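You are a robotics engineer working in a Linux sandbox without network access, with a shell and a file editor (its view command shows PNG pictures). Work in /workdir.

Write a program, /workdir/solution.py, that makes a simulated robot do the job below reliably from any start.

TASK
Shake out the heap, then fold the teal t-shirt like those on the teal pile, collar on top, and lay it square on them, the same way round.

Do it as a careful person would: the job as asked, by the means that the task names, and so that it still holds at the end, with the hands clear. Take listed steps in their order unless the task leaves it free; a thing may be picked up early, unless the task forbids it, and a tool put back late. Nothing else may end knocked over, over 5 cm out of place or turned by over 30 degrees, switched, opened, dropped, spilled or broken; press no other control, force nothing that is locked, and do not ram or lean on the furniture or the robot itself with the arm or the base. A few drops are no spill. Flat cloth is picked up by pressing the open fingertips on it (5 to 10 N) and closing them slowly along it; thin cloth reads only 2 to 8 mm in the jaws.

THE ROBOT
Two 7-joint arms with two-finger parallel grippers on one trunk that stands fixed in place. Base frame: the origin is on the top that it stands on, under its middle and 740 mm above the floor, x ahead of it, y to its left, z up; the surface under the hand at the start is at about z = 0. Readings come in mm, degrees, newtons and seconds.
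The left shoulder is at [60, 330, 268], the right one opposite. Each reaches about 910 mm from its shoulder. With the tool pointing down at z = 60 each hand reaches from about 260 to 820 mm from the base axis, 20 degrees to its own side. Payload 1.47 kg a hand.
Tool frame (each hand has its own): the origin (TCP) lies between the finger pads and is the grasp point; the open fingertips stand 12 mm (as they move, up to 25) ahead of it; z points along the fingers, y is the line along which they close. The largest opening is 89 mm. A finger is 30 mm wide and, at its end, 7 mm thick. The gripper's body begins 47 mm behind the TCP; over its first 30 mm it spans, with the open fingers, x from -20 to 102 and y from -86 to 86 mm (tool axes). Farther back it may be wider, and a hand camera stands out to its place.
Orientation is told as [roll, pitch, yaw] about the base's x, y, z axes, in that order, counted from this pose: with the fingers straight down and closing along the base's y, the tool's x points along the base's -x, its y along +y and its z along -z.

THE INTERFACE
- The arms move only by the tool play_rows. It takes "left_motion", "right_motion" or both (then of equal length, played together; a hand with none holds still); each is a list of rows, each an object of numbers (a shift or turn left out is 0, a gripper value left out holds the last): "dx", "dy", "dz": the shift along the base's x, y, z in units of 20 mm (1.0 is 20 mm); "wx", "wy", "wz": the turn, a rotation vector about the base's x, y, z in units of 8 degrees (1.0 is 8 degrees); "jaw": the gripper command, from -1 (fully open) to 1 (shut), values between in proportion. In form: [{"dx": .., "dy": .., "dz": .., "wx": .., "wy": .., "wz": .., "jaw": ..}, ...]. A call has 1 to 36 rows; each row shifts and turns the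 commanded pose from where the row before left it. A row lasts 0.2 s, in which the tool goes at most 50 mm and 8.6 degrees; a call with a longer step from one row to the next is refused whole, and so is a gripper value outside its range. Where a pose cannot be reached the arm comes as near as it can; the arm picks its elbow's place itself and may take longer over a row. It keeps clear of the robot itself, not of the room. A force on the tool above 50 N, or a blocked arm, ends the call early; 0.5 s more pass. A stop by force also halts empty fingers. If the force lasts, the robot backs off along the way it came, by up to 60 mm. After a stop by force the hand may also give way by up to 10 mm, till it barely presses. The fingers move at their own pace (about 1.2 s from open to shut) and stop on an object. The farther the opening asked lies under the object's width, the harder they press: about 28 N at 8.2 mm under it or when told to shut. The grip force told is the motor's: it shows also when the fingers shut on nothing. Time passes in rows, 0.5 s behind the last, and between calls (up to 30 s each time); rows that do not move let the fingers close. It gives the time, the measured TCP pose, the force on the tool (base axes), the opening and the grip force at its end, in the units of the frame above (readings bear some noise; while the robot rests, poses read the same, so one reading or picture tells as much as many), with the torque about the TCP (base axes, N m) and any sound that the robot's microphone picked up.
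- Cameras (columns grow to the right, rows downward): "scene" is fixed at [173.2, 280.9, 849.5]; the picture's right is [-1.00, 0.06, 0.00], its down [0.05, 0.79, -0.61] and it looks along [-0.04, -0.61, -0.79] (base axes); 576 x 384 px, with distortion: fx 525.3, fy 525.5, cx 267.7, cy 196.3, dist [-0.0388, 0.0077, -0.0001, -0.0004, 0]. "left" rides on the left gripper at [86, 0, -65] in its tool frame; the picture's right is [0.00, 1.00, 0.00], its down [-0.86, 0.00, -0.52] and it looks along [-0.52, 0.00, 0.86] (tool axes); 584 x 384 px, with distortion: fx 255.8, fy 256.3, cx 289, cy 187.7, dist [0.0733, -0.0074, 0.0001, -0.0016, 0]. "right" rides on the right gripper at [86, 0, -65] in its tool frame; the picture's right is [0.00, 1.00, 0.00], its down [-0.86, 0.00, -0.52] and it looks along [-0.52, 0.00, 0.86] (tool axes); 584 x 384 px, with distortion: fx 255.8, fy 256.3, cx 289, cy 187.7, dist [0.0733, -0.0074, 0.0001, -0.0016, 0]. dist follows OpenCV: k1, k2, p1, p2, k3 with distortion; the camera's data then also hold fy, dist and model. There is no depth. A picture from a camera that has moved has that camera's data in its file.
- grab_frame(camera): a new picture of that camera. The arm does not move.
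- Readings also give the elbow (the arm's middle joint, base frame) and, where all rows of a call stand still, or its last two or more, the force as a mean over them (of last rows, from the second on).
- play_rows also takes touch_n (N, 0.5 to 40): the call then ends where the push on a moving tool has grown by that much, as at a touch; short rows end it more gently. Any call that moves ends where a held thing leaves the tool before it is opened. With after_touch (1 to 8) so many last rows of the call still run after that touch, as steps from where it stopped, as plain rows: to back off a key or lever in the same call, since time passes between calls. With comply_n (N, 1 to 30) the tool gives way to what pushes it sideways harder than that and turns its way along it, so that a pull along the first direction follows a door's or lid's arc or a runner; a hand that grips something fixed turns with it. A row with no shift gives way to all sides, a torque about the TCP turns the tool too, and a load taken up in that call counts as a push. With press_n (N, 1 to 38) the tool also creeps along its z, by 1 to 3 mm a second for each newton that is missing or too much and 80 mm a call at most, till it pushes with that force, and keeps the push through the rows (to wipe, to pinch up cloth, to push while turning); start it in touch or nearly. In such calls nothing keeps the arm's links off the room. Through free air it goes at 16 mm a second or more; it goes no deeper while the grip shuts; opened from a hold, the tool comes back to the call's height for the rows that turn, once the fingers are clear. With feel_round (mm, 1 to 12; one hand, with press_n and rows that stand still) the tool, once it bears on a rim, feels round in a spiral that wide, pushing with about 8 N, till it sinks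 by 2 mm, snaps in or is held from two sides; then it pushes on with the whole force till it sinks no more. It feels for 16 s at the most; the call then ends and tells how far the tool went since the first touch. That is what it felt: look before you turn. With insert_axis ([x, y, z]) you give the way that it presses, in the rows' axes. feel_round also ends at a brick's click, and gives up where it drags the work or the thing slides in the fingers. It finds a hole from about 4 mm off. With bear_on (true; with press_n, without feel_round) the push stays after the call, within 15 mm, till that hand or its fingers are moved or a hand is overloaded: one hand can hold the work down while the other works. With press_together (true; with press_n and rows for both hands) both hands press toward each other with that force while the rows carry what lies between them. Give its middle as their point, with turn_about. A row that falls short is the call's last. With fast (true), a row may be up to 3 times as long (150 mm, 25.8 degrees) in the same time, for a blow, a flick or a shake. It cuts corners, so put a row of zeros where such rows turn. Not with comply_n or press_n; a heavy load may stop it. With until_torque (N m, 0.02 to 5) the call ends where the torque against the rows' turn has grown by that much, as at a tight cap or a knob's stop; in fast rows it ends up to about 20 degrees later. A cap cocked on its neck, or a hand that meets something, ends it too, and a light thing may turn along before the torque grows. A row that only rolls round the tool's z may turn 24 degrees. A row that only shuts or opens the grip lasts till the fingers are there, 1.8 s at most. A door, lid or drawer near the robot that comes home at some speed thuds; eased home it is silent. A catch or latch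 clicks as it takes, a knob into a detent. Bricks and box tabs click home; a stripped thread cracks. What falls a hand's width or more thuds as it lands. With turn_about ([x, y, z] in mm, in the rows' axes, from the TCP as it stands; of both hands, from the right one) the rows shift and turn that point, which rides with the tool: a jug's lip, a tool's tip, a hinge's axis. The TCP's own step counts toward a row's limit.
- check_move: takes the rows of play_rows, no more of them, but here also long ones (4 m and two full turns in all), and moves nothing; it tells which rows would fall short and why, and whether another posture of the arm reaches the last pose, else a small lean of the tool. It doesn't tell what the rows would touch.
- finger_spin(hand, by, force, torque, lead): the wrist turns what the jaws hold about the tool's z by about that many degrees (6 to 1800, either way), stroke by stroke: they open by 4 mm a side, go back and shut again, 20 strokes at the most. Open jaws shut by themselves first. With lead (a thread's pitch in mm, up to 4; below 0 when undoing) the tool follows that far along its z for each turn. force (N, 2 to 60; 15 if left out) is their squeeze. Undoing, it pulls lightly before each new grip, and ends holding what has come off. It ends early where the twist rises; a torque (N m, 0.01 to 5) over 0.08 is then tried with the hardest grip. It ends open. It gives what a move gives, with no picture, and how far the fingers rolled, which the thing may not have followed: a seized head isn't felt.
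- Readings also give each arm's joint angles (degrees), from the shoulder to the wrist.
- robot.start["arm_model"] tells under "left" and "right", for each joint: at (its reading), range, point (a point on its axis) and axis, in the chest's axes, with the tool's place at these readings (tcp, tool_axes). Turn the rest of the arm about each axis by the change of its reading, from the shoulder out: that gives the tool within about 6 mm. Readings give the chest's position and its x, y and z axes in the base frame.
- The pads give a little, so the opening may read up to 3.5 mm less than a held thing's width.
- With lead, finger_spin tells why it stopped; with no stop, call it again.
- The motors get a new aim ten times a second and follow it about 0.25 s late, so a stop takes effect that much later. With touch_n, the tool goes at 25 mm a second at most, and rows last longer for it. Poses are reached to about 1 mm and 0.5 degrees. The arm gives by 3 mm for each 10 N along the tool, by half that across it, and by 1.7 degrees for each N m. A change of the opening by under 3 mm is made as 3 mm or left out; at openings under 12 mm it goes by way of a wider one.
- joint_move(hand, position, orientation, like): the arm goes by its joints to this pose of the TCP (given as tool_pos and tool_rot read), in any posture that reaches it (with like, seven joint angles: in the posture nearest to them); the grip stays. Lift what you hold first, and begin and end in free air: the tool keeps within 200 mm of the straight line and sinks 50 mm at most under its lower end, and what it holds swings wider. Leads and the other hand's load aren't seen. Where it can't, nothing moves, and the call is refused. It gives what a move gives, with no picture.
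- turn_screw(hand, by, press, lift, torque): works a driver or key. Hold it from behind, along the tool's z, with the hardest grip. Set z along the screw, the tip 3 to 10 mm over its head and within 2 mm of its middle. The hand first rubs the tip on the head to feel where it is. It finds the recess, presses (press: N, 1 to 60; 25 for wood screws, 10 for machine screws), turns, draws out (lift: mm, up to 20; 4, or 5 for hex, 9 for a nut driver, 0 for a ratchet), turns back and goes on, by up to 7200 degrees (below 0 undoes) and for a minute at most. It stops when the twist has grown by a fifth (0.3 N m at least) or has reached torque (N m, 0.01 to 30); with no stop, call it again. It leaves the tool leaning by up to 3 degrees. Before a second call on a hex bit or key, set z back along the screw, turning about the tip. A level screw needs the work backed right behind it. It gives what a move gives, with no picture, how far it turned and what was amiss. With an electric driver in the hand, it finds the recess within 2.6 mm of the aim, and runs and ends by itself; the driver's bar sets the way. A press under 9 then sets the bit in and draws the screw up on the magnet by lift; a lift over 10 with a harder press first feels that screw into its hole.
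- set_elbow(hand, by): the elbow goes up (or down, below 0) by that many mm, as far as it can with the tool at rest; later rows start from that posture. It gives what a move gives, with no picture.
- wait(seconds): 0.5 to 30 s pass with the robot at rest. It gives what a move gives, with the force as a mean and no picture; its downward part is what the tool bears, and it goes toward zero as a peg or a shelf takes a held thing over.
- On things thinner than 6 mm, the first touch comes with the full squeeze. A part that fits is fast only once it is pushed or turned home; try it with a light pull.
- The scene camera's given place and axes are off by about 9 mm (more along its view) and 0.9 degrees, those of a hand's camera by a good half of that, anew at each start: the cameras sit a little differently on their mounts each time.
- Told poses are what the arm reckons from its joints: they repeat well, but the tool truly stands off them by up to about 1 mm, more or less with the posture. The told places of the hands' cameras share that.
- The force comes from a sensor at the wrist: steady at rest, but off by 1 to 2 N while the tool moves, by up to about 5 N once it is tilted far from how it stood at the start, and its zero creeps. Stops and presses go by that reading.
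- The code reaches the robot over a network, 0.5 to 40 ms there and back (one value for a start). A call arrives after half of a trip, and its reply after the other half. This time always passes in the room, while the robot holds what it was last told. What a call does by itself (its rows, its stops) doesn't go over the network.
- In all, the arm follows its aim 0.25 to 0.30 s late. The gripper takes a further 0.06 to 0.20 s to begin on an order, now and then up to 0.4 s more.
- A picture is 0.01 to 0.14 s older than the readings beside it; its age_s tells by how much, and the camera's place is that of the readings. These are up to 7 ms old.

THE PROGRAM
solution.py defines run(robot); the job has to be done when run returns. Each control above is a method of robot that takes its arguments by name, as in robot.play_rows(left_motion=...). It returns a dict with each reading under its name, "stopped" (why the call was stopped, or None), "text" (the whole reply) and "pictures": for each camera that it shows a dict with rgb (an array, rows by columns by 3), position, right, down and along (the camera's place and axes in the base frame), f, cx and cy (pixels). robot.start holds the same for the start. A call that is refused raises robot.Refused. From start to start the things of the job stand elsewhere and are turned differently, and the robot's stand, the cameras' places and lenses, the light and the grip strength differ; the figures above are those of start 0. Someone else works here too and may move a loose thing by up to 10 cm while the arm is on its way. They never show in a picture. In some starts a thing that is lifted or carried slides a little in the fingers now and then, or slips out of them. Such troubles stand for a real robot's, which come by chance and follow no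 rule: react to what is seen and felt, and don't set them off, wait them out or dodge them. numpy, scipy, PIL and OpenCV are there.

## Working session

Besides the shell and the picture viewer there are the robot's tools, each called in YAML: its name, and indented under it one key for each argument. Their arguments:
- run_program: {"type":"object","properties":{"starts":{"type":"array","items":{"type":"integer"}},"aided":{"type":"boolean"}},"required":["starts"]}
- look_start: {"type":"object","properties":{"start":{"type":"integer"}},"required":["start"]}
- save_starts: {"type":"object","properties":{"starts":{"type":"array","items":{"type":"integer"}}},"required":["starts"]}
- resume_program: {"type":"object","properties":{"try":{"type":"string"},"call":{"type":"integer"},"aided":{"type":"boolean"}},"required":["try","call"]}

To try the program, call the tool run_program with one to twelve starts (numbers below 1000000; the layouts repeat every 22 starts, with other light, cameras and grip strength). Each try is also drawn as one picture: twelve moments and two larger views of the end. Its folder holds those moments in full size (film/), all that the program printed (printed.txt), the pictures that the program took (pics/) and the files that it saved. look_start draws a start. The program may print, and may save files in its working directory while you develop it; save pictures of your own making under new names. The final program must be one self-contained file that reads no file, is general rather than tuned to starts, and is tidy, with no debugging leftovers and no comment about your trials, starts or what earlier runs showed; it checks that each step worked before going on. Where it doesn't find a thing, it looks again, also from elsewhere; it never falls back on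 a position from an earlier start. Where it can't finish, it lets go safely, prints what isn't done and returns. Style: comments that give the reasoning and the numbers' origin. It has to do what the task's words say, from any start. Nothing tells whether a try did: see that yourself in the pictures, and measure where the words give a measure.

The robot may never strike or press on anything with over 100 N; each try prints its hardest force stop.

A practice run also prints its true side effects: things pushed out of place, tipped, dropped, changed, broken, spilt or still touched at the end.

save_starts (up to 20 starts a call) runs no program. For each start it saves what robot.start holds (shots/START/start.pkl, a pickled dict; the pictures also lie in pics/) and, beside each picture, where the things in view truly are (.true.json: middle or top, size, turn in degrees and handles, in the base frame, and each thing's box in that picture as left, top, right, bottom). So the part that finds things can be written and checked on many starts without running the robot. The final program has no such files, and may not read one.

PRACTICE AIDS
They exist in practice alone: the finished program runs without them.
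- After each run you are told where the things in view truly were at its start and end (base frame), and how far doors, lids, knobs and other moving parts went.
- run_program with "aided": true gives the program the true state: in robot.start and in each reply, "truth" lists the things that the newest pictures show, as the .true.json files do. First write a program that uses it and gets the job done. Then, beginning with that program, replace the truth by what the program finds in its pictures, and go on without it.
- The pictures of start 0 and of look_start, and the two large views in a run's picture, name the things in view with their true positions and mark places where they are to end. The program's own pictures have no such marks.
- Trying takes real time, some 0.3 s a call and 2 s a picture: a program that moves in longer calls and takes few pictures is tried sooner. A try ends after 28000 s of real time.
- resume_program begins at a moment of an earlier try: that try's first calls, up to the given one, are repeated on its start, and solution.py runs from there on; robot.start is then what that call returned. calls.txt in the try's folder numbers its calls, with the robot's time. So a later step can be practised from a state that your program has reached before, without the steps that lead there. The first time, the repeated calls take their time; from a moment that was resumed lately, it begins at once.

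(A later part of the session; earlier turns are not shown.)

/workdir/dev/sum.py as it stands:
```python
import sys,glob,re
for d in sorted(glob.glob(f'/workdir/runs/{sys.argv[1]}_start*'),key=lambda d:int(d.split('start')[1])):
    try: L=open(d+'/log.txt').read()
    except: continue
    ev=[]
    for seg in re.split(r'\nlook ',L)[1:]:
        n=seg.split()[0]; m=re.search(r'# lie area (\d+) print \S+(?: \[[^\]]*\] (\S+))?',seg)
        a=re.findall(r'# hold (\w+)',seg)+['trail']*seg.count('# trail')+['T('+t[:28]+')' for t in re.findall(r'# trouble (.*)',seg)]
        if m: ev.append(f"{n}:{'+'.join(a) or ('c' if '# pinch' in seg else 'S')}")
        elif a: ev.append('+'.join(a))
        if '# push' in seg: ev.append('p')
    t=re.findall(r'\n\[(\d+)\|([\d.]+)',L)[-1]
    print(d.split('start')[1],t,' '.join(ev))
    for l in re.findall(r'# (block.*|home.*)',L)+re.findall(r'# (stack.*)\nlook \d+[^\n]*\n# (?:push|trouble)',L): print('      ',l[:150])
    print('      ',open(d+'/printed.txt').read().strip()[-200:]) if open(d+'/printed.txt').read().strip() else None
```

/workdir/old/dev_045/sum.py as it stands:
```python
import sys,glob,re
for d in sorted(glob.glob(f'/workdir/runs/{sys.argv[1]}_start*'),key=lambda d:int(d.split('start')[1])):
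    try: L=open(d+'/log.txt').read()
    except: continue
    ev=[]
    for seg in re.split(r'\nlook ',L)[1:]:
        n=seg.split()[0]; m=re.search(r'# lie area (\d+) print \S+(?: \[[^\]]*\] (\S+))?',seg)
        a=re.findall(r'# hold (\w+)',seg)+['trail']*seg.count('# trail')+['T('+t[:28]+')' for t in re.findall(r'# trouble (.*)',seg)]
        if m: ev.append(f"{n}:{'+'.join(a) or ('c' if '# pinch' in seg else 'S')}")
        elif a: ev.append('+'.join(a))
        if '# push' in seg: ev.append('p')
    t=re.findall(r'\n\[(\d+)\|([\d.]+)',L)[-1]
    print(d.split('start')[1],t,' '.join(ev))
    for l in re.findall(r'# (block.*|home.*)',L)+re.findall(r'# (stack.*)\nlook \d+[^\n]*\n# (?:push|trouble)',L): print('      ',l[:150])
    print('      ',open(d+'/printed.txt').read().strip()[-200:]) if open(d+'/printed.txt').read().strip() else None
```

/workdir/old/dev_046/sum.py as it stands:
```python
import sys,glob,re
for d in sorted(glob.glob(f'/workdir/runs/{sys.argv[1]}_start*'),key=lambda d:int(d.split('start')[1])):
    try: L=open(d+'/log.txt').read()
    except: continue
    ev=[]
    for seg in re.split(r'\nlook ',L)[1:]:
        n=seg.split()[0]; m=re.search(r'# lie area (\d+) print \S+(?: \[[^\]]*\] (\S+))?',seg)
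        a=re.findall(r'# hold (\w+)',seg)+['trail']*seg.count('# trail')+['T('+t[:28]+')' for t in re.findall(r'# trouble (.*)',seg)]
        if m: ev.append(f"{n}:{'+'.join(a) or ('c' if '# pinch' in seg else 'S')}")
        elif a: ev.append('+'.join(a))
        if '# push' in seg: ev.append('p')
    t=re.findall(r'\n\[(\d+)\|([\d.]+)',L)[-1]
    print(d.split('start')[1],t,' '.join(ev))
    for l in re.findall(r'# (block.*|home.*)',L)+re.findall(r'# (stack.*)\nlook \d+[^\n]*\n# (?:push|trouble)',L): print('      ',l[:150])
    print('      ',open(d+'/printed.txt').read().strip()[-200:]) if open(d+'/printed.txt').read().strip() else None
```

run_program:
  starts: [27,29,42,65,67,30,31,54,34,39,62,41]
  aided: true

```text
start 27: the program ran to its end; ended at 372 s after 190 calls; force stops 0; side effects: none; picture: runs/046_start27/film.png
truly, at the start (base frame, mm): teal t-shirt middle [192.0, -15.0, 35.0], its own corners (two of the hem, then the upper outer ends) [[167.0, 45.0, 1.0], [215.0, -6.0, 1.0], [182.0, -123.0, 1.0], [153.0, -39.0, 1.0]], the middle of its top edge [171.0, -31.0, 77.0], 17% lying open; towel middle [437.0, 72.0, 27.0], its own corners [[377.0, 72.0, 1.0], [439.0, 2.0, 19.0], [374.0, 50.0, 50.0], [443.0, 195.0, 1.0]], 22% lying open; winder leaflet middle [635.0, -143.0, 133.0], turned -90.0 degrees; folded teal t-shirt middle [280.0, -420.0, 31.0], turned -66.0 degrees; folded teal t-shirt middle [288.0, -411.0, 10.0], turned -68.0 degrees; box leaflet middle [635.0, 307.0, 133.0], turned -90.0 degrees
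truly, at the end (base frame, mm): teal t-shirt middle [271.0, -409.0, 54.0], its own corners (two of the hem, then the upper outer ends) [[335.0, -311.0, 53.0], [391.0, -373.0, 45.0], [264.0, -343.0, 61.0], [283.0, -430.0, 47.0]], the middle of its top edge [372.0, -337.0, 48.0], 27% lying open; folded teal t-shirt middle [280.0, -411.0, 31.0], turned -53.0 degrees; folded teal t-shirt middle [286.0, -400.0, 10.0], turned -56.0 degrees; winder leaflet middle [635.0, -143.0, 133.0], turned -90.0 degrees

start 29: the program ran to its end; ended at 455 s after 222 calls; force stops 0; side effects: none; picture: runs/046_start29/film.png
truly, at the start (base frame, mm): teal t-shirt middle [192.0, -15.0, 35.0], its own corners (two of the hem, then the upper outer ends) [[167.0, 45.0, 1.0], [215.0, -6.0, 1.0], [182.0, -123.0, 1.0], [153.0, -39.0, 1.0]], the middle of its top edge [171.0, -31.0, 77.0], 17% lying open; towel middle [437.0, 72.0, 27.0], its own corners [[377.0, 72.0, 1.0], [439.0, 2.0, 19.0], [374.0, 50.0, 50.0], [443.0, 195.0, 1.0]], 22% lying open; folded teal t-shirt middle [284.0, -363.0, 31.0], turned -85.0 degrees; folded teal t-shirt middle [297.0, -355.0, 10.0], turned -88.0 degrees; box leaflet middle [635.0, 307.0, 133.0], turned -90.0 degrees; winder leaflet middle [635.0, -143.0, 133.0], turned -90.0 degrees
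truly, at the end (base frame, mm): teal t-shirt middle [276.0, -339.0, 56.0], its own corners (two of the hem, then the upper outer ends) [[409.0, -276.0, 56.0], [378.0, -430.0, 51.0], [317.0, -298.0, 74.0], [272.0, -267.0, 53.0]], the middle of its top edge [387.0, -332.0, 49.0], 28% lying open; folded teal t-shirt middle [297.0, -358.0, 10.0], turned -95.0 degrees; winder leaflet middle [635.0, -143.0, 133.0], turned -90.0 degrees

start 42: the program ran to its end; ended at 349 s after 173 calls; force stops 0; side effects: none; picture: runs/046_start42/film.png
truly, at the start (base frame, mm): teal t-shirt middle [220.0, -52.0, 35.0], its own corners (two of the hem, then the upper outer ends) [[245.0, -113.0, 1.0], [197.0, -62.0, 1.0], [230.0, 55.0, 1.0], [259.0, -28.0, 1.0]], the middle of its top edge [241.0, -37.0, 77.0], 17% lying open; towel middle [437.0, 72.0, 27.0], its own corners [[377.0, 72.0, 1.0], [439.0, 2.0, 19.0], [374.0, 50.0, 50.0], [443.0, 195.0, 1.0]], 22% lying open; folded teal t-shirt middle [294.0, -419.0, 31.0], turned -93.0 degrees; winder leaflet middle [635.0, -143.0, 133.0], turned -90.0 degrees; folded teal t-shirt middle [303.0, -419.0, 10.0], turned -95.0 degrees; box leaflet middle [635.0, 307.0, 133.0], turned -90.0 degrees
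truly, at the end (base frame, mm): teal t-shirt middle [281.0, -403.0, 53.0], its own corners (two of the hem, then the upper outer ends) [[426.0, -377.0, 53.0], [372.0, -477.0, 57.0], [348.0, -363.0, 56.0], [263.0, -461.0, 51.0]], the middle of its top edge [393.0, -443.0, 49.0], 28% lying open; folded teal t-shirt middle [297.0, -416.0, 10.0], turned -110.0 degrees; winder leaflet middle [635.0, -143.0, 133.0], turned -90.0 degrees

start 65: the program ran to its end; ended at 320 s after 162 calls; force stops 0; side effects: none; picture: runs/046_start65/film.png
truly, at the start (base frame, mm): teal t-shirt middle [202.0, -41.0, 36.0], its own corners (two of the hem, then the upper outer ends) [[277.0, -45.0, 2.0], [190.0, -62.0, 20.0], [186.0, 60.0, 1.0], [256.0, -118.0, 1.0]], the middle of its top edge [109.0, 7.0, 3.0], 17% lying open; towel middle [437.0, 72.0, 27.0], its own corners [[377.0, 72.0, 1.0], [439.0, 2.0, 19.0], [374.0, 50.0, 50.0], [443.0, 195.0, 1.0]], 22% lying open; winder leaflet middle [635.0, -143.0, 133.0], turned -90.0 degrees; folded teal t-shirt middle [287.0, -464.0, 31.0], turned -69.0 degrees; folded teal t-shirt middle [295.0, -453.0, 10.0], turned -72.0 degrees; box leaflet middle [635.0, 307.0, 133.0], turned -90.0 degrees
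truly, at the end (base frame, mm): teal t-shirt middle [255.0, -457.0, 53.0], its own corners (two of the hem, then the upper outer ends) [[335.0, -362.0, 54.0], [378.0, -448.0, 48.0], [255.0, -404.0, 64.0], [263.0, -485.0, 46.0]], the middle of its top edge [363.0, -397.0, 47.0], 27% lying open; folded teal t-shirt middle [267.0, -455.0, 31.0], turned -60.0 degrees; folded teal t-shirt middle [271.0, -448.0, 10.0], turned -63.0 degrees; winder leaflet middle [635.0, -143.0, 133.0], turned -90.0 degrees

start 67: the program ran to its end; ended at 454 s after 233 calls; force stops 0; side effects: none; picture: runs/046_start67/film.png
truly, at the start (base frame, mm): teal t-shirt middle [170.0, -102.0, 35.0], its own corners (two of the hem, then the upper outer ends) [[194.0, -163.0, 1.0], [147.0, -112.0, 1.0], [180.0, 5.0, 1.0], [209.0, -78.0, 1.0]], the middle of its top edge [191.0, -87.0, 77.0], 17% lying open; towel middle [387.0, 21.0, 27.0], its own corners [[327.0, 22.0, 1.0], [389.0, -48.0, 19.0], [324.0, 0.0, 50.0], [393.0, 145.0, 1.0]], 22% lying open; folded teal t-shirt middle [247.0, -537.0, 31.0], turned -95.0 degrees; folded teal t-shirt middle [256.0, -538.0, 10.0], turned -97.0 degrees; winder leaflet middle [585.0, -193.0, 133.0], turned -90.0 degrees
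truly, at the end (base frame, mm): teal t-shirt middle [247.0, -533.0, 55.0], its own corners (two of the hem, then the upper outer ends) [[343.0, -482.0, 60.0], [353.0, -594.0, 48.0], [288.0, -475.0, 66.0], [262.0, -571.0, 53.0]], the middle of its top edge [364.0, -536.0, 47.0], 26% lying open; winder leaflet middle [585.0, -193.0, 133.0], turned -90.0 degrees; folded teal t-shirt middle [250.0, -541.0, 31.0], turned -90.0 degrees; folded teal t-shirt middle [256.0, -538.0, 10.0], turned -93.0 degrees; towel middle [391.0, 36.0, 17.0], its own corners [[318.0, 125.0, 1.0], [366.0, -62.0, 3.0], [373.0, 16.0, 6.0], [425.0, 152.0, 1.0]], 26% lying open

start 30: the program ran to its end; ended at 341 s after 172 calls; force stops 0; side effects: none; picture: runs/046_start30/film.png
truly, at the start (base frame, mm): teal t-shirt middle [152.0, -91.0, 36.0], its own corners (two of the hem, then the upper outer ends) [[227.0, -95.0, 2.0], [140.0, -112.0, 20.0], [136.0, 10.0, 1.0], [206.0, -168.0, 1.0]], the middle of its top edge [59.0, -43.0, 3.0], 17% lying open; towel middle [387.0, 21.0, 27.0], its own corners [[327.0, 22.0, 1.0], [389.0, -48.0, 19.0], [324.0, 0.0, 50.0], [393.0, 145.0, 1.0]], 22% lying open; winder leaflet middle [585.0, -193.0, 133.0], turned -90.0 degrees; box leaflet middle [585.0, 257.0, 133.0], turned -90.0 degrees; folded teal t-shirt middle [149.0, -527.0, 31.0], turned -87.0 degrees; folded teal t-shirt middle [159.0, -521.0, 10.0], turned -90.0 degrees
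truly, at the end (base frame, mm): teal t-shirt middle [134.0, -513.0, 53.0], its own corners (two of the hem, then the upper outer ends) [[253.0, -453.0, 52.0], [248.0, -556.0, 48.0], [157.0, -462.0, 64.0], [133.0, -513.0, 46.0]], the middle of its top edge [254.0, -508.0, 50.0], 28% lying open; winder leaflet middle [585.0, -193.0, 133.0], turned -90.0 degrees; folded teal t-shirt middle [147.0, -518.0, 31.0], turned -87.0 degrees; folded teal t-shirt middle [154.0, -511.0, 10.0], turned -90.0 degrees; towel middle [384.0, 36.0, 17.0], its own corners [[316.0, 123.0, 2.0], [298.0, 8.0, 1.0], [370.0, 23.0, 41.0], [423.0, 149.0, 1.0]], 27% lying open

start 31: the program ran to its end; ended at 865 s after 412 calls; force stops 0; side effects: none; picture: runs/046_start31/film.png
truly, at the start (base frame, mm): teal t-shirt middle [210.0, -127.0, 36.0], its own corners (two of the hem, then the upper outer ends) [[137.0, -123.0, 3.0], [222.0, -106.0, 20.0], [226.0, -228.0, 1.0], [156.0, -50.0, 1.0]], the middle of its top edge [303.0, -175.0, 3.0], 17% lying open; folded teal t-shirt middle [266.0, -506.0, 31.0], turned -98.0 degrees; folded teal t-shirt middle [275.0, -511.0, 10.0], turned -100.0 degrees; towel middle [437.0, -29.0, 27.0], its own corners [[377.0, -28.0, 1.0], [439.0, -98.0, 19.0], [374.0, -50.0, 50.0], [443.0, 95.0, 1.0]], 22% lying open; winder leaflet middle [635.0, -243.0, 133.0], turned -90.0 degrees; box leaflet middle [635.0, 207.0, 133.0], turned -90.0 degrees
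truly, at the end (base frame, mm): teal t-shirt middle [284.0, -497.0, 55.0], its own corners (two of the hem, then the upper outer ends) [[418.0, -407.0, 41.0], [387.0, -569.0, 57.0], [323.0, -460.0, 66.0], [274.0, -496.0, 46.0]], the middle of its top edge [396.0, -499.0, 48.0], 28% lying open; folded teal t-shirt middle [296.0, -502.0, 31.0], turned -102.0 degrees; folded teal t-shirt middle [301.0, -512.0, 10.0], turned -102.0 degrees; winder leaflet middle [635.0, -243.0, 133.0], turned -90.0 degrees; towel middle [440.0, -11.0, 16.0], its own corners [[376.0, 79.0, 1.0], [401.0, -58.0, 4.0], [402.0, -43.0, 13.0], [480.0, 98.0, 1.0]], 26% lying open

start 54: the program ran to its end; ended at 521 s after 265 calls; force stops 0; side effects: none; picture: runs/046_start54/film.png
truly, at the start (base frame, mm): teal t-shirt middle [120.0, -152.0, 35.0], its own corners (two of the hem, then the upper outer ends) [[144.0, -213.0, 1.0], [97.0, -162.0, 1.0], [130.0, -45.0, 1.0], [159.0, -128.0, 1.0]], the middle of its top edge [141.0, -137.0, 77.0], 17% lying open; towel middle [337.0, -29.0, 27.0], its own corners [[277.0, -28.0, 1.0], [339.0, -98.0, 19.0], [274.0, -50.0, 50.0], [343.0, 95.0, 1.0]], 22% lying open; winder leaflet middle [535.0, -243.0, 133.0], turned -90.0 degrees; folded teal t-shirt middle [109.0, -549.0, 31.0], turned -116.0 degrees; folded teal t-shirt middle [119.0, -544.0, 10.0], turned -119.0 degrees; box leaflet middle [535.0, 207.0, 133.0], turned -90.0 degrees
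truly, at the end (base frame, mm): teal t-shirt middle [103.0, -530.0, 56.0], its own corners (two of the hem, then the upper outer ends) [[189.0, -523.0, 45.0], [190.0, -600.0, 44.0], [159.0, -478.0, 71.0], [120.0, -573.0, 56.0]], the middle of its top edge [229.0, -553.0, 39.0], 27% lying open; winder leaflet middle [535.0, -243.0, 133.0], turned -90.0 degrees; towel middle [337.0, -11.0, 18.0], its own corners [[287.0, 83.0, 1.0], [289.0, -31.0, 1.0], [311.0, -42.0, 7.0], [359.0, 97.0, 1.0]], 26% lying open; folded teal t-shirt middle [107.0, -533.0, 31.0], turned -98.0 degrees; folded teal t-shirt middle [114.0, -536.0, 10.0], turned -101.0 degrees

start 34: the program ran to its end; ended at 782 s after 393 calls; force stops 0; side effects: none; picture: runs/046_start34/film.png
truly, at the start (base frame, mm): teal t-shirt middle [210.0, -227.0, 36.0], its own corners (two of the hem, then the upper outer ends) [[137.0, -223.0, 3.0], [222.0, -206.0, 20.0], [226.0, -328.0, 1.0], [156.0, -150.0, 1.0]], the middle of its top edge [303.0, -275.0, 3.0], 17% lying open; folded teal t-shirt middle [214.0, -569.0, 31.0], turned -81.0 degrees; winder leaflet middle [635.0, -343.0, 133.0], turned -90.0 degrees; towel middle [437.0, -128.0, 27.0], its own corners [[377.0, -128.0, 1.0], [439.0, -198.0, 19.0], [374.0, -150.0, 50.0], [443.0, -5.0, 1.0]], 22% lying open; folded teal t-shirt middle [225.0, -558.0, 10.0], turned -84.0 degrees; box leaflet middle [635.0, 107.0, 133.0], turned -90.0 degrees
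truly, at the end (base frame, mm): teal t-shirt middle [205.0, -564.0, 57.0], its own corners (two of the hem, then the upper outer ends) [[305.0, -481.0, 50.0], [320.0, -621.0, 48.0], [226.0, -518.0, 67.0], [213.0, -522.0, 51.0]], the middle of its top edge [319.0, -539.0, 51.0], 26% lying open; towel middle [446.0, -118.0, 17.0], its own corners [[382.0, -20.0, 1.0], [393.0, -167.0, 1.0], [409.0, -164.0, 34.0], [490.0, -3.0, 1.0]], 25% lying open; winder leaflet middle [635.0, -343.0, 133.0], turned -90.0 degrees; folded teal t-shirt middle [218.0, -575.0, 31.0], turned -86.0 degrees; folded teal t-shirt middle [226.0, -568.0, 10.0], turned -89.0 degrees

start 39: the program ran to its end; ended at 934 s after 460 calls; force stops 1, the hardest at 50 N; side effects: none; picture: runs/046_start39/film.png
truly, at the start (base frame, mm): teal t-shirt middle [210.0, -227.0, 36.0], its own corners (two of the hem, then the upper outer ends) [[137.0, -223.0, 3.0], [222.0, -206.0, 20.0], [226.0, -328.0, 1.0], [156.0, -150.0, 1.0]], the middle of its top edge [303.0, -275.0, 3.0], 17% lying open; towel middle [437.0, -128.0, 27.0], its own corners [[377.0, -128.0, 1.0], [439.0, -198.0, 19.0], [374.0, -150.0, 50.0], [443.0, -5.0, 1.0]], 22% lying open; folded teal t-shirt middle [179.0, -574.0, 31.0], turned -115.0 degrees; folded teal t-shirt middle [189.0, -569.0, 10.0], turned -118.0 degrees; winder leaflet middle [635.0, -343.0, 133.0], turned -90.0 degrees
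truly, at the end (base frame, mm): teal t-shirt middle [164.0, -560.0, 56.0], its own corners (two of the hem, then the upper outer ends) [[313.0, -534.0, 52.0], [211.0, -681.0, 49.0], [215.0, -564.0, 66.0], [155.0, -561.0, 47.0]], the middle of its top edge [279.0, -577.0, 51.0], 28% lying open; towel middle [439.0, -110.0, 18.0], its own corners [[361.0, -56.0, 1.0], [411.0, -172.0, 12.0], [412.0, -152.0, 22.0], [475.0, 9.0, 1.0]], 25% lying open; winder leaflet middle [635.0, -343.0, 133.0], turned -90.0 degrees; folded teal t-shirt middle [176.0, -571.0, 31.0], turned -113.0 degrees; folded teal t-shirt middle [183.0, -565.0, 10.0], turned -115.0 degrees

start 62: the program ran to its end; ended at 987 s after 466 calls; force stops 0; side effects: none; picture: runs/046_start62/film.png
truly, at the start (base frame, mm): teal t-shirt middle [220.0, -152.0, 35.0], its own corners (two of the hem, then the upper outer ends) [[245.0, -213.0, 1.0], [197.0, -162.0, 1.0], [230.0, -45.0, 1.0], [259.0, -128.0, 1.0]], the middle of its top edge [241.0, -137.0, 77.0], 17% lying open; towel middle [437.0, -28.0, 27.0], its own corners [[377.0, -28.0, 1.0], [439.0, -98.0, 19.0], [374.0, -50.0, 50.0], [443.0, 95.0, 1.0]], 22% lying open; winder leaflet middle [635.0, -243.0, 133.0], turned -90.0 degrees; folded teal t-shirt middle [238.0, -542.0, 31.0], turned -120.0 degrees; box leaflet middle [635.0, 207.0, 133.0], turned -90.0 degrees; folded teal t-shirt middle [248.0, -539.0, 10.0], turned -123.0 degrees
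truly, at the end (base frame, mm): teal t-shirt middle [217.0, -513.0, 54.0], its own corners (two of the hem, then the upper outer ends) [[343.0, -520.0, 48.0], [295.0, -598.0, 51.0], [270.0, -486.0, 57.0], [206.0, -519.0, 46.0]], the middle of its top edge [323.0, -573.0, 52.0], 27% lying open; folded teal t-shirt middle [216.0, -526.0, 31.0], turned -118.0 degrees; winder leaflet middle [635.0, -243.0, 133.0], turned -90.0 degrees; folded teal t-shirt middle [224.0, -528.0, 10.0], turned -119.0 degrees; towel middle [438.0, -17.0, 17.0], its own corners [[374.0, 72.0, 1.0], [397.0, -57.0, 1.0], [399.0, -46.0, 35.0], [468.0, 67.0, 1.0]], 26% lying open

start 41: the program ran to its end; ended at 414 s after 221 calls; force stops 0; side effects: none; picture: runs/046_start41/film.png
truly, at the start (base frame, mm): teal t-shirt middle [120.0, -152.0, 35.0], its own corners (two of the hem, then the upper outer ends) [[144.0, -213.0, 1.0], [97.0, -162.0, 1.0], [130.0, -45.0, 1.0], [159.0, -128.0, 1.0]], the middle of its top edge [141.0, -137.0, 77.0], 17% lying open; winder leaflet middle [535.0, -243.0, 133.0], turned -90.0 degrees; towel middle [337.0, -29.0, 27.0], its own corners [[277.0, -28.0, 1.0], [339.0, -98.0, 19.0], [274.0, -50.0, 50.0], [343.0, 95.0, 1.0]], 22% lying open; box leaflet middle [535.0, 207.0, 133.0], turned -90.0 degrees
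truly, at the end (base frame, mm): teal t-shirt middle [54.0, -545.0, 53.0], its own corners (two of the hem, then the upper outer ends) [[162.0, -506.0, 52.0], [176.0, -593.0, 44.0], [83.0, -482.0, 57.0], [72.0, -593.0, 50.0]], the middle of its top edge [180.0, -534.0, 47.0], 26% lying open; winder leaflet middle [535.0, -243.0, 133.0], turned -90.0 degrees; towel middle [347.0, -16.0, 17.0], its own corners [[302.0, 77.0, 1.0], [312.0, -103.0, 1.0], [315.0, -41.0, 37.0], [365.0, 99.0, 1.0]], 25% lying open; folded teal t-shirt middle [67.0, -549.0, 31.0], turned -86.0 degrees
```

```bash
cd /workdir; ls runs | tail -15; cd dev; python sum.py 046 2>&1 | cut -c1-220 | head -150
```

```text
045_start4
045_start6
045_start8
046_start27
046_start29
046_start30
046_start31
046_start34
046_start39
046_start41
046_start42
046_start54
046_start62
046_start65
046_start67
27 ('1689', '372.0') 12:trail 13:c 14:hem 15:shoulder 16:flip 17:flip 18:fold 19:S half p p
       block <[380. 100.] 90.0 [470. 190.]> fill 0.99 out 9 gear [87.7  0.5] [ 8 55 53 27  2  5]
       home <[ 277. -407.] 33.7 [222. 197.]> <[ 280. -421.] 21.9 [222. 197.]>
29 ('2181', '455.1') 12:trail 13:c 14:c 15:c 16:shoulder 17:side 18:side 19:flip 20:fold 21:S half p p p
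       block <[386.  98.] 86.5 [462. 197.]> fill 0.98 out 10 gear [96.7 -9.5] [50 10 59 73 35 41]
       home <[ 284. -349.] -6.3 [222. 197.]> <[ 286. -365.] 3.2 [222. 197.]>
30 ('1374', '340.8') 12:trail 13:c 14:side 15:fold 16:S half p p p p p
       block <[323. 100.] 89.5 [470. 202.]> fill 0.99 out 9 gear [87.6 -6.8] [ 8 29 54 55  2 32]
       home <[ 140. -518.] 0.3 [222. 197.]> <[ 152. -528.] 0.5 [222. 197.]>
31 ('3310', '865.0') 12:trail 13:c 14:hem 15:shoulder 16:side 17:fold 18:S half p p p p p T(the pile isn't back in its p) 30:trail 31:c 32:c 33:trail 34:c 35:side 36:flip 37:fold 38:S half p p p p p
       block <[378. 103.] 89.0 [458. 188.]> fill 0.98 out 13 gear [93.9  1.5] [77 65 74 59 24  2]
       home <[ 237. -476.] -20.0 [222. 197.]> <[ 265. -506.] -9.6 [222. 197.]>
       block <[376. 101.] 88.5 [455. 194.]> fill 0.99 out 11 gear [88.  -0.4] [99 29 62 44  4  9]
       home <[ 289. -498.] -13.2 [222. 197.]> <[ 265. -505.] -10.4 [222. 197.]>
34 ('3495', '782.4') 12:trail 13:c 14:trail 15:c 16:hem 17:shoulder 18:flip 19:fold 20:strip 21:flip 22:side 23:flip 24:side 25:c 26:c 27:hem 28:shoulder 29:side 30:fold 31:S half p p p p p p
       block <[376. 104.] 89.5 [466. 185.]> fill 1.00 out 18 gear [89.5 15.3] [ 20  89 103  10   9  48]
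       block <[383. 104.] 90.0 [462. 188.]> fill 0.98 out 13 gear [87.7 -1.2] [51 69 78 80  3 11]
       home <[ 209. -570.] 5.6 [222. 197.]> <[ 213. -569.] 7.0 [222. 197.]>
39 ('4441', '934.0') 12:trail 13:c 14:c 15:shoulder 16:trail 17:c 18:c 19:hem 20:shoulder 21:side 22:flip 23:flip 24:flip 25:side 26:c 27:c 28:trail 29:c 30:side 31:flip 32:fold 33:S half p p p p p p p p p p p
       block <[378. 101.] 89.0 [462. 191.]> fill 0.97 out 11 gear [92.1  7.7] [49 44 62 99 18 20]
       home <[ 169. -564.] -28.4 [222. 197.]> <[ 179. -573.] -27.0 [222. 197.]>
41 ('1786', '413.5') 12:trail 13:c 14:hem 15:shoulder 16:side 17:flip 18:fold 19:S half p p p p
       block <[275. 104.] 90.0 [470. 188.]> fill 1.00 out 9 gear [83.4  6.4] [ 8 69 53  9 13 16]
       home <[  59. -548.] -0.2 [222. 197.]> <[  71. -553.] 2.7 [222. 197.]>
42 ('1369', '349.1') 12:trail 13:c 14:side 15:fold 16:S half p p p p p
       block <[373.  93.] 89.0 [475. 193.]> fill 0.99 out 14 gear [85.4  2. ] [44 36 85 39  6  0]
       home <[ 287. -408.] -19.8 [222. 197.]> <[ 294. -423.] -4.9 [222. 197.]>
54 ('2304', '520.5') 12:trail 13:c 14:hem 15:shoulder 16:side 17:side 18:flip 19:flip 20:fold 21:S half p p p p p p
       block <[275. 104.] 89.5 [463. 191.]> fill 0.98 out 8 gear [76.1  3.7] [46 47 47 59 39  6]
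       home <[ 108. -532.] -10.8 [222. 197.]> <[ 111. -549.] -28.6 [222. 197.]>
62 ('4149', '987.4') 12:trail 13:c 14:c 15:hem 16:shoulder 17:side 18:flip 19:fold 20:S half T(the shirt doesn't lie square) 27:trail 28:c 29:side 30:side 31:c 32:shoulder 33:round1 34:round2 35:shoulder 36:side 37:fold 
       block <[376. 105.] 89.0 [459. 205.]> fill 0.98 out 12 gear [ 84.6 -16.6] [68 46 71 59  8 66]
       block <[374. 102.] 89.0 [464. 192.]> fill 0.99 out 11 gear [86.3  3.3] [36 38 63 25  2  5]
       home <[ 218. -519.] -29.8 [222. 197.]> <[ 231. -545.] -29.3 [222. 197.]>
       stack <[ 361. -255.] 90.1 [229. 213.]> fill 0.99 out 13 gear [-33.1 -17.6] <[ 370. -250.] 85.6 [222. 197.]> 24.42
65 ('1231', '320.1') 12:trail 13:c 14:side 15:fold 16:S half p p p p
       block <[374. 100.] 89.5 [474. 196.]> fill 0.99 out 8 gear [86.8  0.1] [39 16 47 37  1  7]
       home <[ 260. -456.] 25.8 [222. 197.]> <[ 287. -465.] 18.3 [222. 197.]>
67 ('1958', '454.0') 12:trail 13:c 14:hem 15:shoulder 16:flip 17:flip 18:fold 19:S half p p p p p p p
       block <[334. 108.] 89.0 [457. 189.]> fill 1.00 out 9 gear [81.7 -1.5] [89 58 54 15 19 12]
       home <[ 251. -538.] 1.1 [222. 197.]> <[ 247. -539.] -6.6 [222. 197.]>
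```

```bash
cd /workdir/dev; wc -l a_base.py b_view.py c_shape.py d_cell.py e_job.py dbg.py; cat a_base.py
```

```text
  281 a_base.py
  138 b_view.py
  302 c_shape.py
  208 d_cell.py
  608 e_job.py
   40 dbg.py
 1577 total
import collections
import itertools

import cv2
import numpy as np
from scipy import ndimage as ndi
from scipy.optimize import least_squares
from scipy.spatial.transform import Rotation

HANDS = ("left", "right")
SIDE = {"left": 1, "right": -1}
OTHER = {"left": "right", "right": "left"}
OPEN = 88.8
DOWN = np.diag([-1.0, 1.0, -1.0])
UP = np.array([0.0, 0.0, 1.0])


def note(*a):
    HOOK[0](*a)


HOOK = [lambda *a: None]


class Trouble(Exception):
    """A step didn't work; the text says which."""


def unit(v):
    v = np.asarray(v, float)
    return v / max(np.linalg.norm(v), 1e-9)


def norm(v):
    return np.linalg.norm(v, axis=-1)


def heading(v):
    return np.degrees(np.arctan2(v[1], v[0]))


def way(angle):
    return np.array([np.cos(np.radians(angle)), np.sin(np.radians(angle))])


def wrap(angle):
    return (angle + 180.0) % 360.0 - 180.0


def at(xy, z):
    return np.array([xy[0], xy[1], z], float)


def turned(rotvec):
    return Rotation.from_rotvec(rotvec, degrees=True).as_matrix()


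def rotation(angle):
    c, s = way(angle)
    return np.array([[c, -s], [s, c]])


class Pose:
    """A tool pose: place, yaw about the vertical (not wrapped, so that a path knows which way the wrist
    winds) and lean, a level vector that says to where and by how many degrees the fingers swing from straight down."""

    def __init__(self, p, yaw, lean=(0.0, 0.0)):
        self.p, self.yaw, self.lean = np.array(p, float), float(yaw), np.array(lean, float)

    def axes(self):
        return turned([self.lean[1], -self.lean[0], 0]) @ turned([0, 0, self.yaw]) @ DOWN

    def but(self, p=None, z=None, yaw=None, lean=None, by=None):
        q = Pose(self.p if p is None else p, self.yaw if yaw is None else yaw, self.lean if lean is None else lean)
        if z is not None:
            q.p[2] = z
        if by is not None:
            q.p += by
        return q

    def spun(self, yaw):
        """The same pose turned about the vertical, lean and all."""
        return Pose(self.p, yaw, rotation(yaw - self.yaw) @ self.lean)

    def back(self, distance):
        return self.but(by=-distance * self.axes()[:, 2])

    def points(self, in_tool):
        return self.p + np.asarray(in_tool, float) @ self.axes().T

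    def toward(self, other, s):
        return Pose(self.p + s * (other.p - self.p), self.yaw + s * (other.yaw - self.yaw),
                    self.lean + s * (other.lean - self.lean))

    @staticmethod
    def of(p, axes, near_yaw):
        z = axes[:, 2]
        lean = unit(z[:2]) * np.degrees(np.arccos(np.clip(-z[2], -1, 1)))
        y = (turned([-lean[1], lean[0], 0]) @ axes)[:, 1]
        return Pose(p, near_yaw + wrap(heading(y) - 90 - near_yaw), lean)

    def __repr__(self):
        return f"<{np.round(self.p)} {self.yaw:.0f} {np.round(self.lean)}>"


def jaw(gap):
    return float(np.clip(1 - 2 * gap / OPEN, -1, 1))


def row(a, b):
    turn = Rotation.from_matrix(b.axes() @ a.axes().T).as_rotvec(degrees=True)
    return dict(zip(("dx", "dy", "dz", "wx", "wy", "wz"), map(float, np.r_[(b.p - a.p) / 20, turn / 8])))


def between(paths, step, turn_step):
    """Cuts the hands' paths (lists of poses, the n-th of each at the same moment) into even steps."""
    def count(a, b):
        turn = max(np.hypot(b.yaw - a.yaw, norm(b.lean - a.lean)),
                   np.degrees(Rotation.from_matrix(b.axes() @ a.axes().T).magnitude()))
        return int(max(1, np.ceil(norm(b.p - a.p) / step), np.ceil(turn / turn_step)))

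    counts = np.max([[count(a, b) for a, b in zip(p, p[1:])] for p in paths.values()], axis=0)
    return {h: p[:1] + [a.toward(b, (i + 1) / n) for a, b, n in zip(p, p[1:], counts) for i in range(n)]
            for h, p in paths.items()}


class Chain:
    """One arm's kinematics, from the model in robot.start."""

    def __init__(self, model, chest):
        self.zero = np.array(model["at"])
        self.axis = np.array([unit(a) for a in model["axis"]])
        self.point = np.array(model["point"]) + chest
        self.tcp = np.array(model["tcp"]) + chest
        self.tool = np.array(model["tool_axes"]).T
        self.range = np.array(model["range"])
        self.foot = self.point[0, :2]

    def forward(self, q):
        turn, shift, axes, points = np.eye(3), np.zeros(3), [], []
        for a, p, r in zip(self.axis, self.point, turned(self.axis * (q - self.zero)[:, None])):
            axes.append(turn @ a)
            points.append(turn @ p + shift)
            shift, turn = shift + turn @ (p - r @ p), turn @ r
        return turn @ self.tcp + shift, turn @ self.tool, np.array(axes), np.array(points)

    def inverse(self, pose):
        """Joint angles with the elbow up and the upper arm untwisted."""
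        sense = self.axis[0, 2]
        bearing = heading(pose.p[:2] - self.foot)
        q = np.array([sense * bearing, -20, 0, 120, 0, 80, -sense * wrap(pose.yaw - bearing - 180)])
        for _ in range(60):
            p, axes, spin, points = self.forward(q)
            miss = np.r_[pose.p - p, 200 * Rotation.from_matrix(pose.axes() @ axes.T).as_rotvec(), -50 * np.radians(q[2])]
            jac = np.vstack([np.cross(spin, p - points).T, 200 * spin.T, 50 * np.eye(7)[2]])
            step = np.linalg.solve(jac.T @ jac + 50 * np.eye(7), jac.T @ miss)
            q = np.clip(q + np.degrees(step * min(1, 0.25 / np.abs(step).max())), *self.range.T)
        return q


# The hand as balls (x, y, z, radius in the tool's axes): knuckles, camera, motor, flange, wrist.
BALLS = np.array([[0, 0, -10, 25], [0, 42, -68, 34], [0, -42, -68, 34], [72, 0, -72, 34], [0, 0, -120, 52],
                  [0, 0, -190, 50], [0, 0, -265, 60.0]])


def hands_apart(a, b):
    centres = [pose.points(BALLS[:, :3]) for pose in (a, b)]
    return (norm(centres[0][:, None] - centres[1]) - BALLS[:, 3] - BALLS[:, 3:]).min()


class Arms:
    """Moves the two hands and keeps the poses that they were last told."""

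    def __init__(self, robot):
        self.robot, self.reply = robot, robot.start
        chest = np.array(robot.start["chest position"])
        self.chain = {h: Chain(robot.start["arm_model"][h], chest) for h in HANDS}
        self.foot = {h: self.chain[h].foot for h in HANDS}
        self.pose = {}
        for h in HANDS:
            self.pose[h] = self.measured(h)

    def measured(self, hand):
        p = np.array(self.reply[hand + "_tool_pos"])
        axes = Rotation.from_euler("xyz", self.reply[hand + "_tool_rot"], degrees=True).as_matrix() @ DOWN
        near = self.pose[hand].yaw if hand in self.pose else 0.0
        return Pose.of(p, axes, near)

    def gap(self, hand):
        return self.reply[hand + "_finger_gap"]

    def force(self, hand):
        return np.array(self.reply[hand + "_contact_force"])

    def play(self, rows, **options):
        self.reply = self.robot.play_rows(**{h + "_motion": r for h, r in rows.items()}, **options)
        note("play", self, len(next(iter(rows.values()))), options)
        done = not self.reply["stopped"] and "out of reach" not in self.reply["text"]
        self.pose.update({h: self.measured(h) for h in rows if not done or "press_n" in options or norm(self.force(h)) < 3})
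        return done

    def from_here(self, paths):
        return {h: [self.pose[h]] + (p if isinstance(p, list) else [p]) for h, p in paths.items()}

    def wound(self, hand, pose):
        """About how far the last joint stands from the middle of its range at a pose."""
        return pose.yaw - heading(pose.p[:2] - self.foot[hand]) - 180 * SIDE[hand]

    def can(self, paths):
        """Whether the arms reach all of these paths; None where the wrists or the hands' nearness rule them out."""
        paths = self.from_here(paths)
        if any(abs(self.wound(h, pose)) > 170 for h, path in paths.items() for pose in path[1:]):
            note("can: wrist")
            return None
        fine = between(paths, 40, 15)
        count = len(next(iter(fine.values())))
        pairs = zip(*(fine.get(h, [self.pose[h]] * count) for h in HANDS))
        if min(hands_apart(a, b) for a, b in pairs) < min(12, hands_apart(*self.pose.values())):
            note("can: hands too near")
            return None
        for scale in (1.5, 2, 3, 5):
            if len(next(iter(fine.values()))) > 37:
                fine = between(paths, 40 * scale, 15 * scale)
        rows = {h + "_motion": [row(a, b) for a, b in zip(p, p[1:])][:36] for h, p in fine.items()}
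        try:
            text = self.robot.check_move(**rows)["text"]
        except self.robot.Refused as why:
            note("can: refused", why)
            return False
        if "short" in text:
            note("can:", text[:150])
        return "short" not in text

    def move(self, paths, gaps=None, step=45.0, **options):
        """Plays lists of poses; says whether the hands got to the end."""
        stops = between(self.from_here(paths), step, 8.0)
        rows = {h: [row(a, b) for a, b in zip(p, p[1:])] for h, p in stops.items()}
        for h, gap in (gaps or {}).items():
            rows[h][:3][-1]["jaw"] = jaw(gap)
        total = len(next(iter(rows.values())))
        for i in range(0, total, 36):
            goals = {h: stops[h][min(i + 36, total)] for h in rows}
            self.pose.update(goals)
            if not self.play({h: r[i:i + 36] for h, r in rows.items()}, **options):
                for h in rows:
                    nearest = min(stops[h][i:i + 37], key=lambda s: norm(s.p - self.pose[h].p) + abs(wrap(s.yaw - self.pose[h].yaw)))
                    self.pose[h].yaw = nearest.yaw + wrap(self.pose[h].yaw - nearest.yaw)
                if self.reply["stopped"] or max(norm(self.pose[h].p - goals[h].p) for h in rows) > 8:
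                    return False
        return True

    def go(self, paths, gaps=None, step=45.0):
        if not self.move(paths, gaps, step):
            raise Trouble("a move ended early: " + (self.reply["stopped"] or "out of reach"))

    def swing(self, hand, pose):
        """Goes by the joints into a posture with the elbow up."""
        like = self.chain[hand].inverse(pose)
        angles = Rotation.from_matrix(pose.axes() @ DOWN).as_euler("xyz", degrees=True)
        try:
            self.reply = self.robot.joint_move(hand=hand, position=pose.p.tolist(), orientation=angles.tolist(),
                                               like=like.tolist())
        except self.robot.Refused as why:
            note("refused", hand, pose, why)
            return self.move({hand: pose})
        self.pose[hand] = pose
        self.pose[hand] = self.measured(hand)
        note("swing", self, np.round(like))
        return not self.reply["stopped"]

    def travel(self, hand, pose):
        if not self.swing(hand, pose):
            raise Trouble(f"the {hand} arm doesn't get there")

    def untwist(self, hand):
        """Rows let the elbow creep sideways, toward the wall; this sets it upright again."""
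        if abs(self.reply[hand + "_joint angles"][2]) > 10:
            self.swing(hand, self.pose[hand])

    def fingers(self, gaps):
        self.play({h: [{"jaw": jaw(g)}] for h, g in gaps.items()})
```

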